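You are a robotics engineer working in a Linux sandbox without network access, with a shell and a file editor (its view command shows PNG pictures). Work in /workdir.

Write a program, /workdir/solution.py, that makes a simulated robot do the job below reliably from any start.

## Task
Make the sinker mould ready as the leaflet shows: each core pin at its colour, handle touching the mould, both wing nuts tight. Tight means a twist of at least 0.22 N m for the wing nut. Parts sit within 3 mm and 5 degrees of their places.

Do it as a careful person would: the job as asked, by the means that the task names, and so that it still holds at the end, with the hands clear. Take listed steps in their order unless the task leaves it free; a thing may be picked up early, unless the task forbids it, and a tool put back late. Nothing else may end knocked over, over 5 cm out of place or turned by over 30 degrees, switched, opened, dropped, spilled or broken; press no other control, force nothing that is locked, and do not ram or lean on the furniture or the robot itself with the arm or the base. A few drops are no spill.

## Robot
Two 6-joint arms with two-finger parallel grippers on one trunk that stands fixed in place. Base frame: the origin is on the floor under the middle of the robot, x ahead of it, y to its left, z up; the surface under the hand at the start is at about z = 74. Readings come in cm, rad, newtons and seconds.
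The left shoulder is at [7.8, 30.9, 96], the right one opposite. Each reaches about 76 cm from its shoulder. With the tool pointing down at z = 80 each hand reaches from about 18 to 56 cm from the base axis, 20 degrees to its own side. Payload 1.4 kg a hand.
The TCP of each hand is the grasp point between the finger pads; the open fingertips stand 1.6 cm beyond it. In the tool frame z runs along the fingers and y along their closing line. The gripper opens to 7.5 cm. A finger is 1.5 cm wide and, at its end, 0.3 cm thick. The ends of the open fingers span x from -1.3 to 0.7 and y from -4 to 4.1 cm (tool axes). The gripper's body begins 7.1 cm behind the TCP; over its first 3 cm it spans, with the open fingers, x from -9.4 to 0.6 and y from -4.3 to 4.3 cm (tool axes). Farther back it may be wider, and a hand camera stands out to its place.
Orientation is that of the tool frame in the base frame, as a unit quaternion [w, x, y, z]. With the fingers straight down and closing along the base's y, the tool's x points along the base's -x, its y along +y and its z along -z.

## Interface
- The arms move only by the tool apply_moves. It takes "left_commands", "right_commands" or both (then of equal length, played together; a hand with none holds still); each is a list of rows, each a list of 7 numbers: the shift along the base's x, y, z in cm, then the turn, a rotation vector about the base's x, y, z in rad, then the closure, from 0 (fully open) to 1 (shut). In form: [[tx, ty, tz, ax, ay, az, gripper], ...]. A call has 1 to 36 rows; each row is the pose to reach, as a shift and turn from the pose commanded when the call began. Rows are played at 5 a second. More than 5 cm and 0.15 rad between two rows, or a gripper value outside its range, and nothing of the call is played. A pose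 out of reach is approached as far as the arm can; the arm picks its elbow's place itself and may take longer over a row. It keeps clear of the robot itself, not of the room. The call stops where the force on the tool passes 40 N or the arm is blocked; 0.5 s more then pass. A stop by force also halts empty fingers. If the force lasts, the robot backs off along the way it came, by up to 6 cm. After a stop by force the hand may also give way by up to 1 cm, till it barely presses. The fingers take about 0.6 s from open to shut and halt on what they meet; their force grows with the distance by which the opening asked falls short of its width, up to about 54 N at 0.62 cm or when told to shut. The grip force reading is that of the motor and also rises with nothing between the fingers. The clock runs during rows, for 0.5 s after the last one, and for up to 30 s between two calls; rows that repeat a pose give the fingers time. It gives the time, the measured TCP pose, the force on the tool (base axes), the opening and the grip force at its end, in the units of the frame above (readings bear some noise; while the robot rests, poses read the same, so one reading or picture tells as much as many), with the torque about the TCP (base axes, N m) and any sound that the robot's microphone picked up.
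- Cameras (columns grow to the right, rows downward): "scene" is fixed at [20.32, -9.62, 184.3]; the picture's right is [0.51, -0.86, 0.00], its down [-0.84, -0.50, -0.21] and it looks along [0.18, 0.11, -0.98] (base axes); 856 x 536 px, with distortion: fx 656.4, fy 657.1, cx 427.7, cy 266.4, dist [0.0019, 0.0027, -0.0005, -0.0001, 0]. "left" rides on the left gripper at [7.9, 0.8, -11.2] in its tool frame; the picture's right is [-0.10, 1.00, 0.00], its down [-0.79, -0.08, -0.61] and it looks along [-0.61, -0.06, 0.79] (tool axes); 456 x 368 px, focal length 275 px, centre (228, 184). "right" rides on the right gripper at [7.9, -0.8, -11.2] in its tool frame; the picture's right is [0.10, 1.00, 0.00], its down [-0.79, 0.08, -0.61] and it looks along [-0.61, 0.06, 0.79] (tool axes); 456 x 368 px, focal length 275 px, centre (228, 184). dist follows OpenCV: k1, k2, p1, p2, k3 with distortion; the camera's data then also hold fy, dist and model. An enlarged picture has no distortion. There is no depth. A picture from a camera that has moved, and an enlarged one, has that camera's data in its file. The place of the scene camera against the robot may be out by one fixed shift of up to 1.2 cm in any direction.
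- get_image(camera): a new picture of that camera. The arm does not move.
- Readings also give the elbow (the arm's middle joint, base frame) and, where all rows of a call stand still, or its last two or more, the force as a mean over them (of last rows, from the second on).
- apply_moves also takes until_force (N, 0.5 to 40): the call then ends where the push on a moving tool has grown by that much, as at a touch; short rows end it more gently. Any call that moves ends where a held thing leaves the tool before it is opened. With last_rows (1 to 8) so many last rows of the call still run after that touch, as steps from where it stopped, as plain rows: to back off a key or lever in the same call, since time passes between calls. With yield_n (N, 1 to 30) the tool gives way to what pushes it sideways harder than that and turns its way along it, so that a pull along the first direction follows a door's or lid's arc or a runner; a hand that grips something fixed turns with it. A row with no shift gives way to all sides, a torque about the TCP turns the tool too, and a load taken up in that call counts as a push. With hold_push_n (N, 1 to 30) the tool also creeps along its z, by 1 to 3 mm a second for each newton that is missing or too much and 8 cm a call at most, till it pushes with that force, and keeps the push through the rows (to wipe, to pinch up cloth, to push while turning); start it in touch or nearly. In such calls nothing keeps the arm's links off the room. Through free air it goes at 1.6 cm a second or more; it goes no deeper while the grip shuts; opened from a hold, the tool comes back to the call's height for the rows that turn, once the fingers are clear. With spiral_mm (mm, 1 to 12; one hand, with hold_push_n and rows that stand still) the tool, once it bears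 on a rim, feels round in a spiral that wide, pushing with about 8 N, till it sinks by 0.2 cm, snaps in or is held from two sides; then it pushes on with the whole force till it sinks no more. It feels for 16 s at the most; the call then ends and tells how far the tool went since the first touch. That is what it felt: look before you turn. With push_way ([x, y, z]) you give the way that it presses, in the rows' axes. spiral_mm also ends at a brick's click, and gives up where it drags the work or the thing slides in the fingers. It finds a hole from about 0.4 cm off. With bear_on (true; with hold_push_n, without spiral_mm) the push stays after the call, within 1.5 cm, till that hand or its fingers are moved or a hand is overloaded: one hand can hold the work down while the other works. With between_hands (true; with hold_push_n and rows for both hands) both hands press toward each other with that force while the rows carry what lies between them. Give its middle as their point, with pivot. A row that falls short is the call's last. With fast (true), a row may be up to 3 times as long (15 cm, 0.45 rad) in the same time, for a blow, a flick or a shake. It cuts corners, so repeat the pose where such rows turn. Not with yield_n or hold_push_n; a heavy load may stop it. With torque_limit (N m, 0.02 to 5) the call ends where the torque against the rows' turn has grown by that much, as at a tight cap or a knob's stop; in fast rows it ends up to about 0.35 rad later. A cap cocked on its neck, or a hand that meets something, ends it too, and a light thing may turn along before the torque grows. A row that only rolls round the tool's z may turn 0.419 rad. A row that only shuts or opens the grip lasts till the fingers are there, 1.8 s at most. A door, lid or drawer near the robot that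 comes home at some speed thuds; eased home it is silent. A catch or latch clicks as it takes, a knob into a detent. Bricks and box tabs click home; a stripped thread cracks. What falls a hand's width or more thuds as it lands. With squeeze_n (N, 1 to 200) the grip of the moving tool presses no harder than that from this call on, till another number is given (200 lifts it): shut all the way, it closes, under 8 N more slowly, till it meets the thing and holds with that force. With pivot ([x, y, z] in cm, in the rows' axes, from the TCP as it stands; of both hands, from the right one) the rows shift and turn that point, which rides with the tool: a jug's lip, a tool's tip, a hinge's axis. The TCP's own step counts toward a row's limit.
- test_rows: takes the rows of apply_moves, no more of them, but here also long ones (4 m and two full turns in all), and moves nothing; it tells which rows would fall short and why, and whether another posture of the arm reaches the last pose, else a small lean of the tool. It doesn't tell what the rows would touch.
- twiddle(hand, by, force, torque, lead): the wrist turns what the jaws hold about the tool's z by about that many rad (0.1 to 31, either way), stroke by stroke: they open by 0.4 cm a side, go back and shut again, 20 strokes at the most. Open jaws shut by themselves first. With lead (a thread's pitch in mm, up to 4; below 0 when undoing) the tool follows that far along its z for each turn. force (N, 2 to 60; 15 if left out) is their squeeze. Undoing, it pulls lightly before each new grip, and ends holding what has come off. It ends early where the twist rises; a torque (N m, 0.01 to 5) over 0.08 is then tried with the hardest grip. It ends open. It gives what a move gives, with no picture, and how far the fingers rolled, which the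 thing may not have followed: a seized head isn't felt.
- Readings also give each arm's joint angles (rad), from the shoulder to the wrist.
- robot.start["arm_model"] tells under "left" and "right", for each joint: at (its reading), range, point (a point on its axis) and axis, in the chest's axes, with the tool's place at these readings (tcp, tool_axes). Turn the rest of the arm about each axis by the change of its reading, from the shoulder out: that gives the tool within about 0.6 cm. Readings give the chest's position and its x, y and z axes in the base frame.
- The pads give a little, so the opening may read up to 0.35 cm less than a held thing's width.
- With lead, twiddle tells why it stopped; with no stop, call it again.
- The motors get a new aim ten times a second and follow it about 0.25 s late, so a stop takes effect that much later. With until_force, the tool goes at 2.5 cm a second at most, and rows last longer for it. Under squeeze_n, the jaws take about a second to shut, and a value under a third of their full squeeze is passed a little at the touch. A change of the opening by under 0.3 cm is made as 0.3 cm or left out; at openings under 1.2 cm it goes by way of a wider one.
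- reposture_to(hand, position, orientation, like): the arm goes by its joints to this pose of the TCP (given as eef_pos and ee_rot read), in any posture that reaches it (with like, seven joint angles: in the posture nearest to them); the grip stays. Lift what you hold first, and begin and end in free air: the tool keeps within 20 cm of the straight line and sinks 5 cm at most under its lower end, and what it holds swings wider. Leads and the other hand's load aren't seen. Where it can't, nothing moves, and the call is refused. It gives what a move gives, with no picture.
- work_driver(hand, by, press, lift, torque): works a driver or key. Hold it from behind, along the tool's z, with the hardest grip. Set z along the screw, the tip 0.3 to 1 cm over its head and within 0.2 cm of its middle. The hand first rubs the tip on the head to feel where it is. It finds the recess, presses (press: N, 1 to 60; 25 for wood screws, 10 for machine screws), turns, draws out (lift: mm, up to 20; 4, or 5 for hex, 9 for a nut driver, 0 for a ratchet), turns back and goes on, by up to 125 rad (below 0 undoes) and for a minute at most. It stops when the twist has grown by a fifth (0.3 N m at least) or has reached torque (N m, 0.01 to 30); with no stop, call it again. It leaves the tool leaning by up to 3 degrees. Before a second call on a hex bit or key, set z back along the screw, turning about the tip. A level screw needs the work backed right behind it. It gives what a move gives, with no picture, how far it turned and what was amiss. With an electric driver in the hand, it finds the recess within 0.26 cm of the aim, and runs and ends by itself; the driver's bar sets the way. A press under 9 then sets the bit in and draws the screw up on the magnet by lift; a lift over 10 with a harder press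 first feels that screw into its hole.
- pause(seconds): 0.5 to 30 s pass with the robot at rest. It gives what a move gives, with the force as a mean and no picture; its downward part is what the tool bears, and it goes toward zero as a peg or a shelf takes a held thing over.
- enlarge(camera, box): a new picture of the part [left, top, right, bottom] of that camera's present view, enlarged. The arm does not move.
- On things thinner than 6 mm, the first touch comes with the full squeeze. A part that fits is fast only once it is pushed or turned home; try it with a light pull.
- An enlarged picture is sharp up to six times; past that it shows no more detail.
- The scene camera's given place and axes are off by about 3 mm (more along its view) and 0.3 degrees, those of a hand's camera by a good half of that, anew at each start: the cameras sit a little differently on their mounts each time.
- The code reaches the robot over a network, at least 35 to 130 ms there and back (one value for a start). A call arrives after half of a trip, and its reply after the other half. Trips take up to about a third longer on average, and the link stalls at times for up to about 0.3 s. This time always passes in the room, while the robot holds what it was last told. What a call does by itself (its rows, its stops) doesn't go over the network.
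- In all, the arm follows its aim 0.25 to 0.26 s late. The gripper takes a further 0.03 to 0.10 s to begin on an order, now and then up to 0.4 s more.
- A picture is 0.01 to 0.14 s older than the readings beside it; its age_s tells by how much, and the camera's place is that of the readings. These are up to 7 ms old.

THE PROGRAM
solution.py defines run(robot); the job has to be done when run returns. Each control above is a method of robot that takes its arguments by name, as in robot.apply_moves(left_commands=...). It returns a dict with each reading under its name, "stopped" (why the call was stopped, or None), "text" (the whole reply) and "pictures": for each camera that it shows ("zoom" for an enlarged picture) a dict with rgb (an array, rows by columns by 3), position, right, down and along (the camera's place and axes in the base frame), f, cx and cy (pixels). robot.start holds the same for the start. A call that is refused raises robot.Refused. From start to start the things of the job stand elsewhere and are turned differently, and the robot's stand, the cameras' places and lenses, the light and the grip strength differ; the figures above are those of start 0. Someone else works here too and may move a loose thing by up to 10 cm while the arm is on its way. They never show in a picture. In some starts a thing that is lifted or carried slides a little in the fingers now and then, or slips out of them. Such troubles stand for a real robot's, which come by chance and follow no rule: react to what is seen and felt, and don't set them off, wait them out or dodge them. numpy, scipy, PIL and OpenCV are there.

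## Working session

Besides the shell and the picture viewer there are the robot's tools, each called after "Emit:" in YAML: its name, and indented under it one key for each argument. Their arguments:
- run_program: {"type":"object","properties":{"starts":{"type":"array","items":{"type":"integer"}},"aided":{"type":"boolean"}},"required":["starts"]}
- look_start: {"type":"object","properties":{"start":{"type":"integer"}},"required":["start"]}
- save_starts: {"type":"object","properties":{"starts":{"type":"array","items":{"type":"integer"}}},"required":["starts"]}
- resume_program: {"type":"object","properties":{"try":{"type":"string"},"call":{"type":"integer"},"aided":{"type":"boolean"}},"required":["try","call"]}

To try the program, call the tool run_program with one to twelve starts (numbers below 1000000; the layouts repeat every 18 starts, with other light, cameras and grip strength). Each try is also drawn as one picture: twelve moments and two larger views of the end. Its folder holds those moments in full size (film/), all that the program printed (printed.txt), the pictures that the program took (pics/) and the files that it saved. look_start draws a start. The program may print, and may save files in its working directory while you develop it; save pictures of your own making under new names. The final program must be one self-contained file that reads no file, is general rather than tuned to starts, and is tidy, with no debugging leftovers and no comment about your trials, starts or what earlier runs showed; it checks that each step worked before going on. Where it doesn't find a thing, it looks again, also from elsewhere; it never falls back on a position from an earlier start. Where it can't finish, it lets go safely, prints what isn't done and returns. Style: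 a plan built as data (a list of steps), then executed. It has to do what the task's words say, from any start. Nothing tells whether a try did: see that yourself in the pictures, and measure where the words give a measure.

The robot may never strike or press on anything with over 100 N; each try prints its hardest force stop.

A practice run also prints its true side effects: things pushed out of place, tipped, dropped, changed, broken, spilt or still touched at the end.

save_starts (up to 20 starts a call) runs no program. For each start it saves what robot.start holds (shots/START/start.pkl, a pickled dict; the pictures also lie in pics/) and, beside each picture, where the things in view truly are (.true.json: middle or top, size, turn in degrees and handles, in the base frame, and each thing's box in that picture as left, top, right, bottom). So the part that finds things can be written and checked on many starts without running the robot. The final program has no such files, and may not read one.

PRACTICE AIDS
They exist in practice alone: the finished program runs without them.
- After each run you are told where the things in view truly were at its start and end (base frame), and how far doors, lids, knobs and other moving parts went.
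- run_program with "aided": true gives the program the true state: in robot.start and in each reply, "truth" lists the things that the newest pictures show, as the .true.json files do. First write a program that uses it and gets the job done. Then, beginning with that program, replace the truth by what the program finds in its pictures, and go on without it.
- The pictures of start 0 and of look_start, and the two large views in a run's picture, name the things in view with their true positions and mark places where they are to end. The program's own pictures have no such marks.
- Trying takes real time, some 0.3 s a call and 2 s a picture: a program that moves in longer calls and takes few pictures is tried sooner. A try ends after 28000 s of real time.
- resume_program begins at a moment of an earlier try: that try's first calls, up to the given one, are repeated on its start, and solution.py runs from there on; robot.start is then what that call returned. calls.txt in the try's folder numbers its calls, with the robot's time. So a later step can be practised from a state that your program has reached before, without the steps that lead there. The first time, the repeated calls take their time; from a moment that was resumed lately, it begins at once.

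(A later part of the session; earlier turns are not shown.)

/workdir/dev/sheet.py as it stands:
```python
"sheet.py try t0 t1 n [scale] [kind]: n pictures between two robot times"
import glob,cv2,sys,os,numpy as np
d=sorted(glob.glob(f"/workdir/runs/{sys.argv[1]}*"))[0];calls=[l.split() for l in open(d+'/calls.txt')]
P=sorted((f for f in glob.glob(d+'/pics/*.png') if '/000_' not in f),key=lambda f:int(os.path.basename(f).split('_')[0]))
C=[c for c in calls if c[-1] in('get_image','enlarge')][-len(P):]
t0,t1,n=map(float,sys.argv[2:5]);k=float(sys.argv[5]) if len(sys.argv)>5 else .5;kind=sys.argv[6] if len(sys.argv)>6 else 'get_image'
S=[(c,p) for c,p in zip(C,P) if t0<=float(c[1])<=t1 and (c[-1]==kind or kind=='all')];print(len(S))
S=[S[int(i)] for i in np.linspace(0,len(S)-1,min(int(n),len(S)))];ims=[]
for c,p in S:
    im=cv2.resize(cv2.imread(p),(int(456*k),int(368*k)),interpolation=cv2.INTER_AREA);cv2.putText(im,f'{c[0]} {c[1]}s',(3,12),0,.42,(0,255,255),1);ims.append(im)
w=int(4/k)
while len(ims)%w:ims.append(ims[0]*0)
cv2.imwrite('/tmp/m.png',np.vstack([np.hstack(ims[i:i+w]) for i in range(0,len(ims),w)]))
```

View /tmp/668.png

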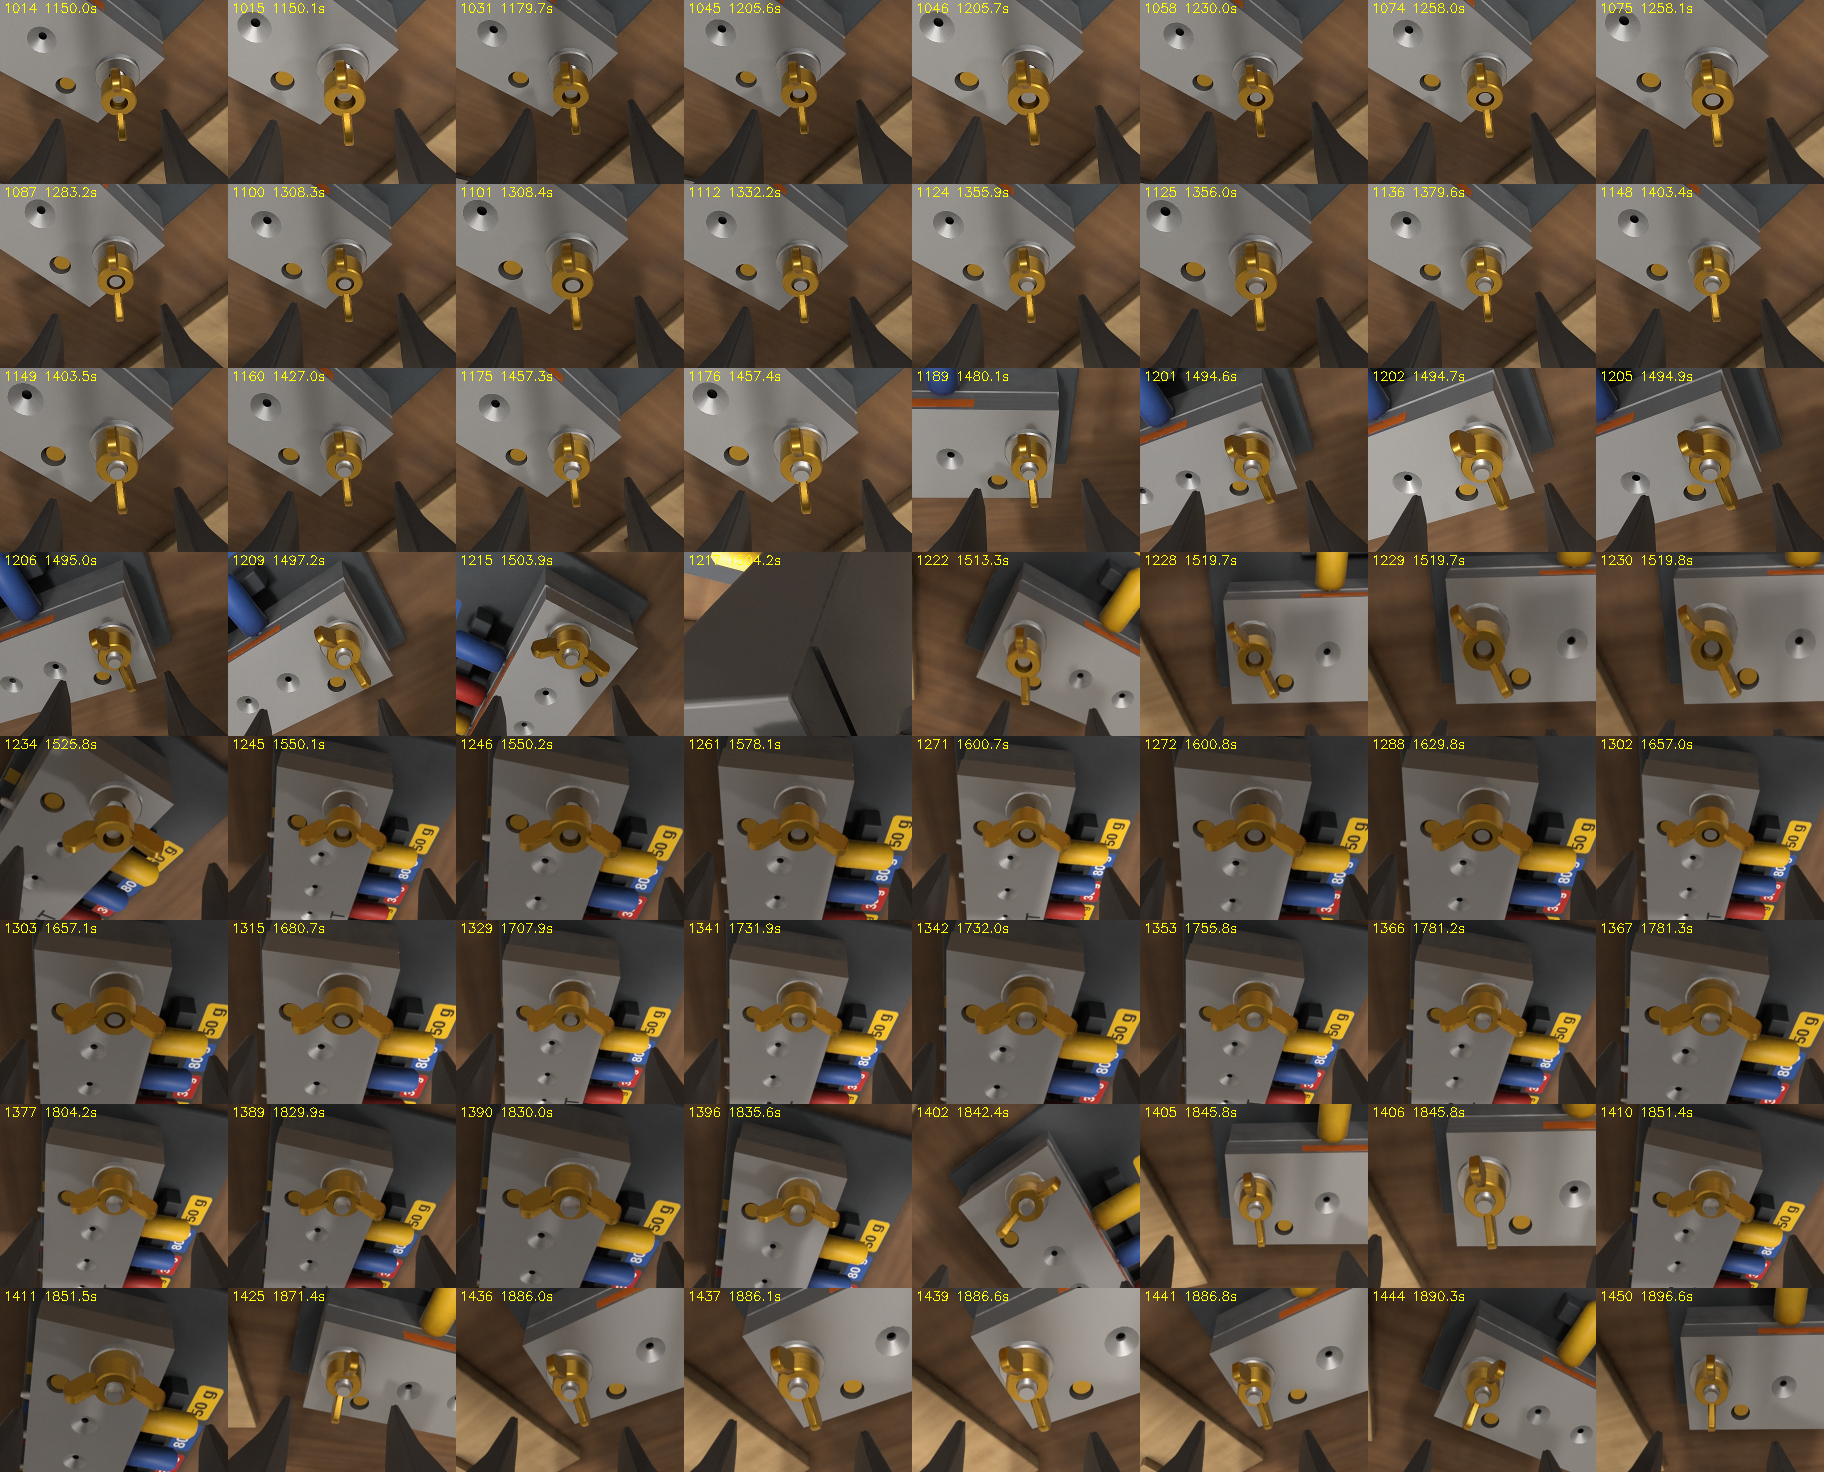

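View /tmp/656.png

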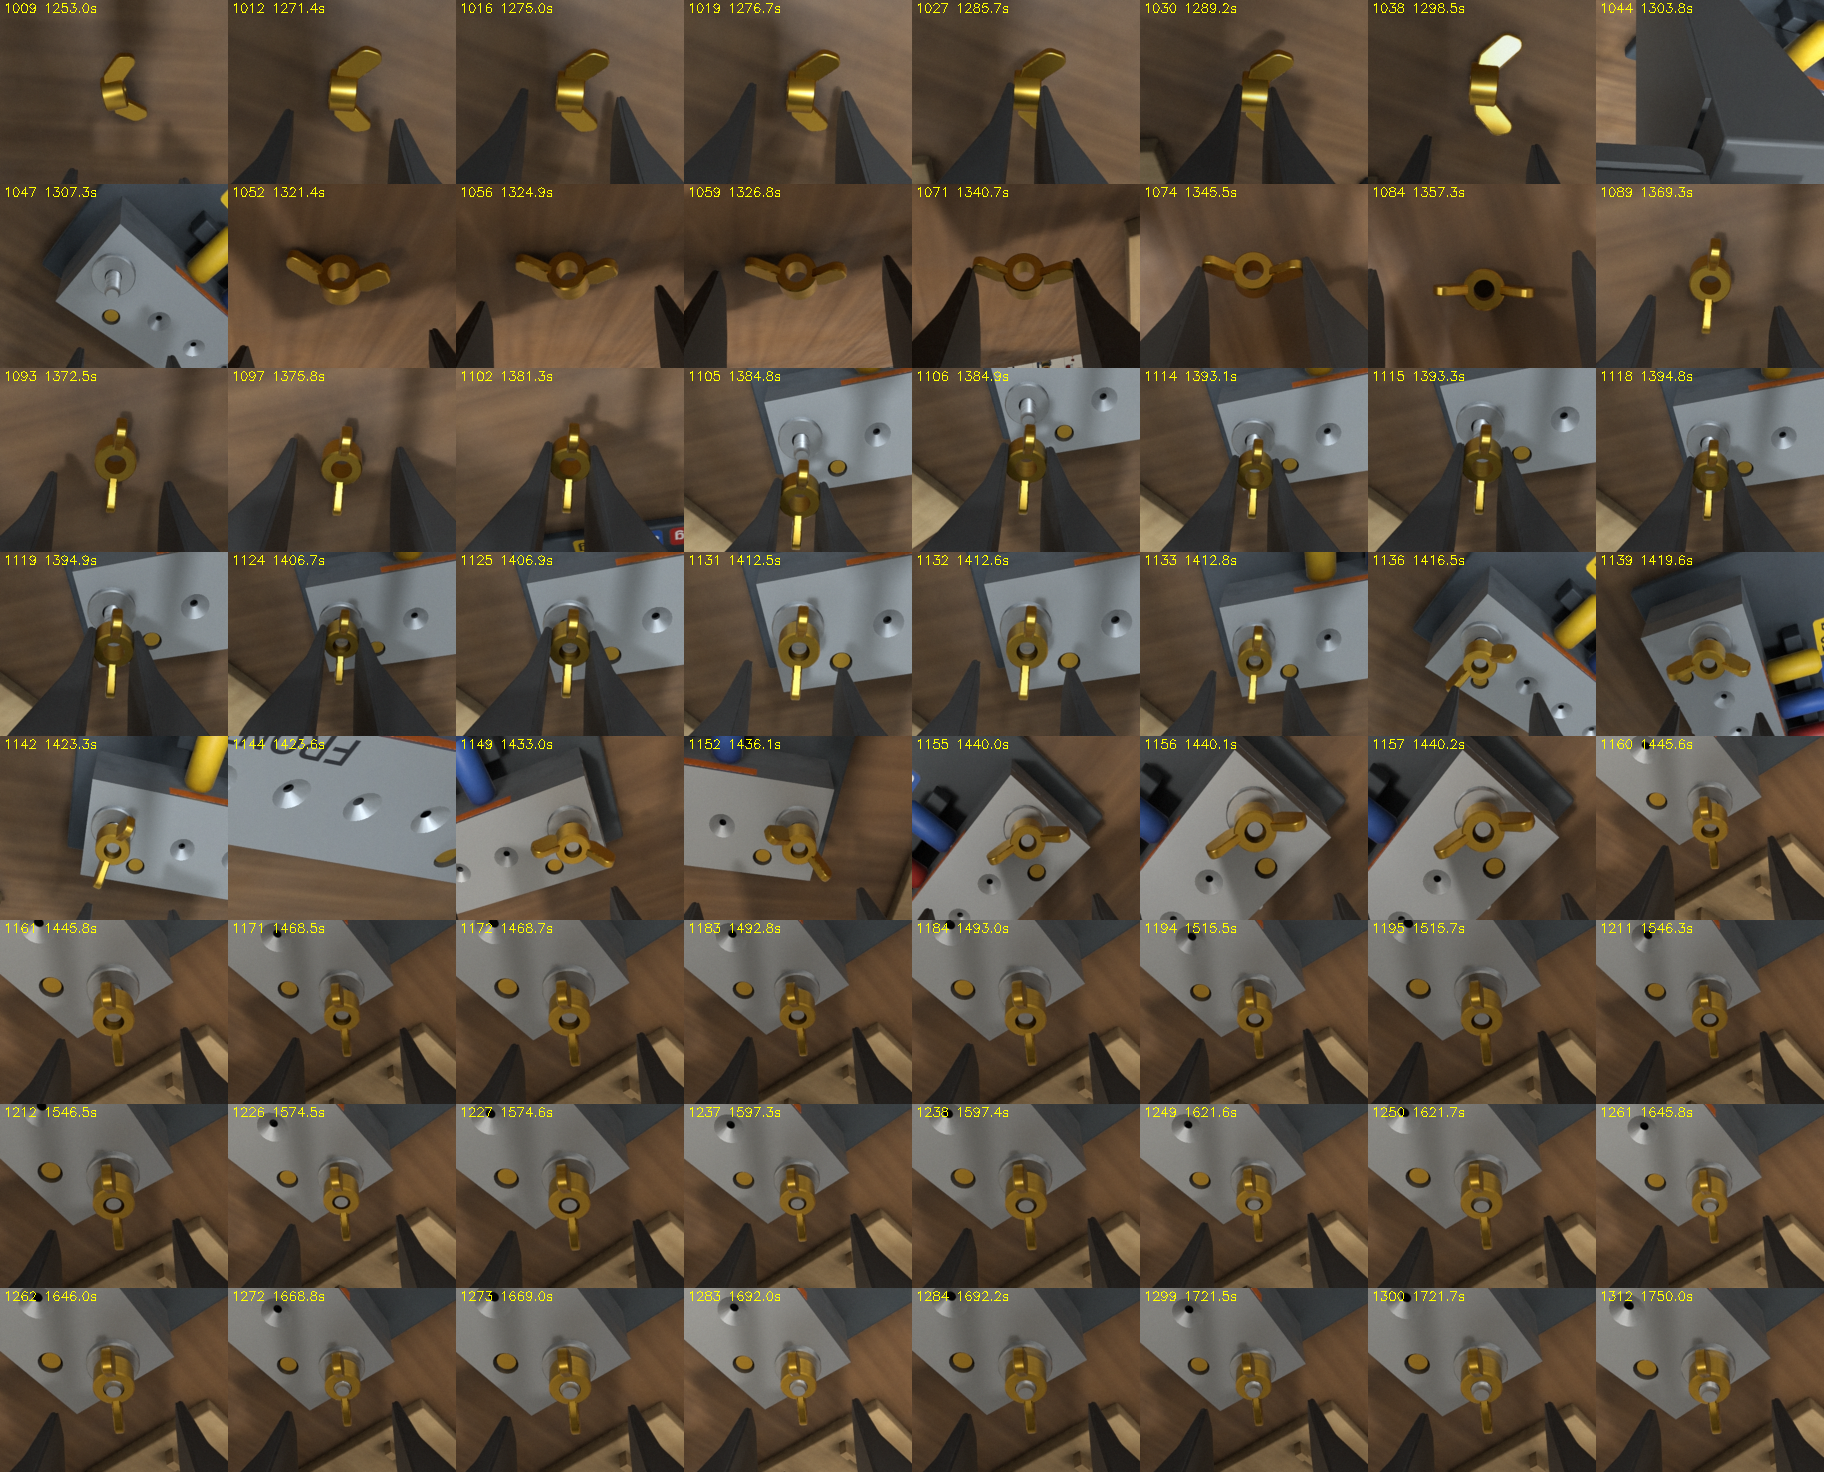

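```bash
cd /workdir/dev; python sheet.py 080_start656 1085 1300 64 0.5 all && cp /tmp/m.png /tmp/656.png; grep -n "def set_down(" -A16 p90_hands.py | cut -c1-170
```

```text
68
136:    def set_down(self, arm, goal, opening, stop):
137-        """Puts the part on the table at a goal frame, and sees whether it comes to lie at the stop."""
138-        part = self.holding
139-        self.travel(arm, shifted(goal @ inv(self.held), 2 * EZ))
140-        self.look(arm)
141-        self.check_hold(arm)
142-        target = shifted(goal @ inv(self.held), 0.2 * EZ)
143-        arm.line_to(shifted(target, 0.2 * EZ), 0.5)
144-        arm.settle(target, self.held[:3, 3], 0.4, 0.15, 2)
145-        arm.feel(1.5)
146-        stop = shifted(stop, ((arm.tool() @ self.held)[:3, 3] - goal[:3, 3]) * (1, 1, 0))
147-        self.let_go(arm, opening + 0.8)
148-        part.put(part.anchor, stop, spread_of((0.5, 0.5, 0.1), (3, 3, 12)))
149-        self.look(arm)
150-        if not self.observe(arm, part, 1.2):
151-            self.refind(part)
152-
```

View /tmp/656.png

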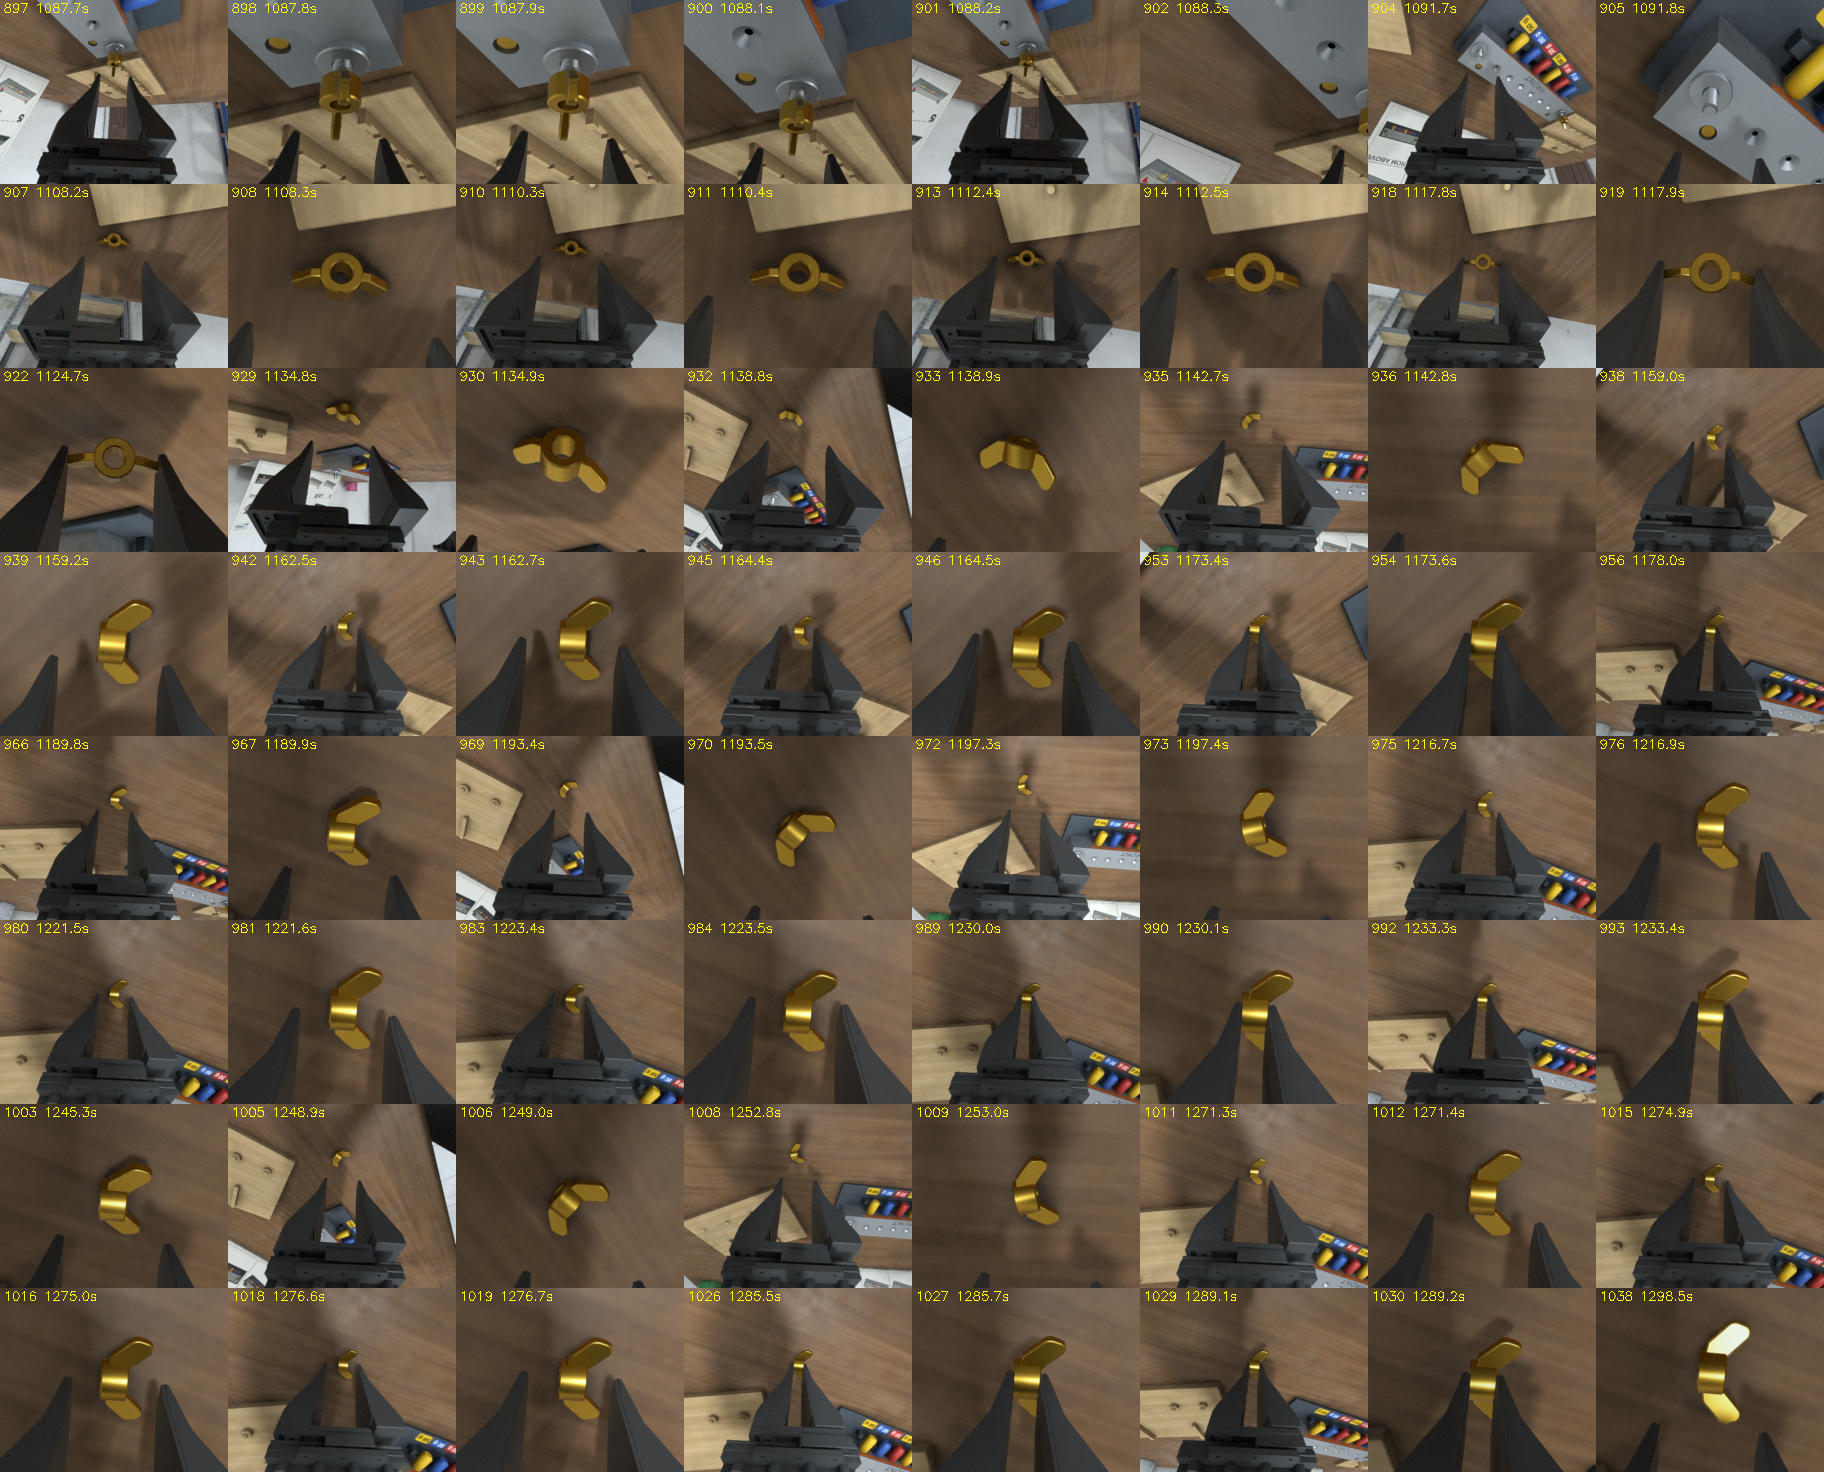

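```bash
cd /workdir; cmp solution.py runs/080_start715/solution.py && echo identical
```

```text
identical
```

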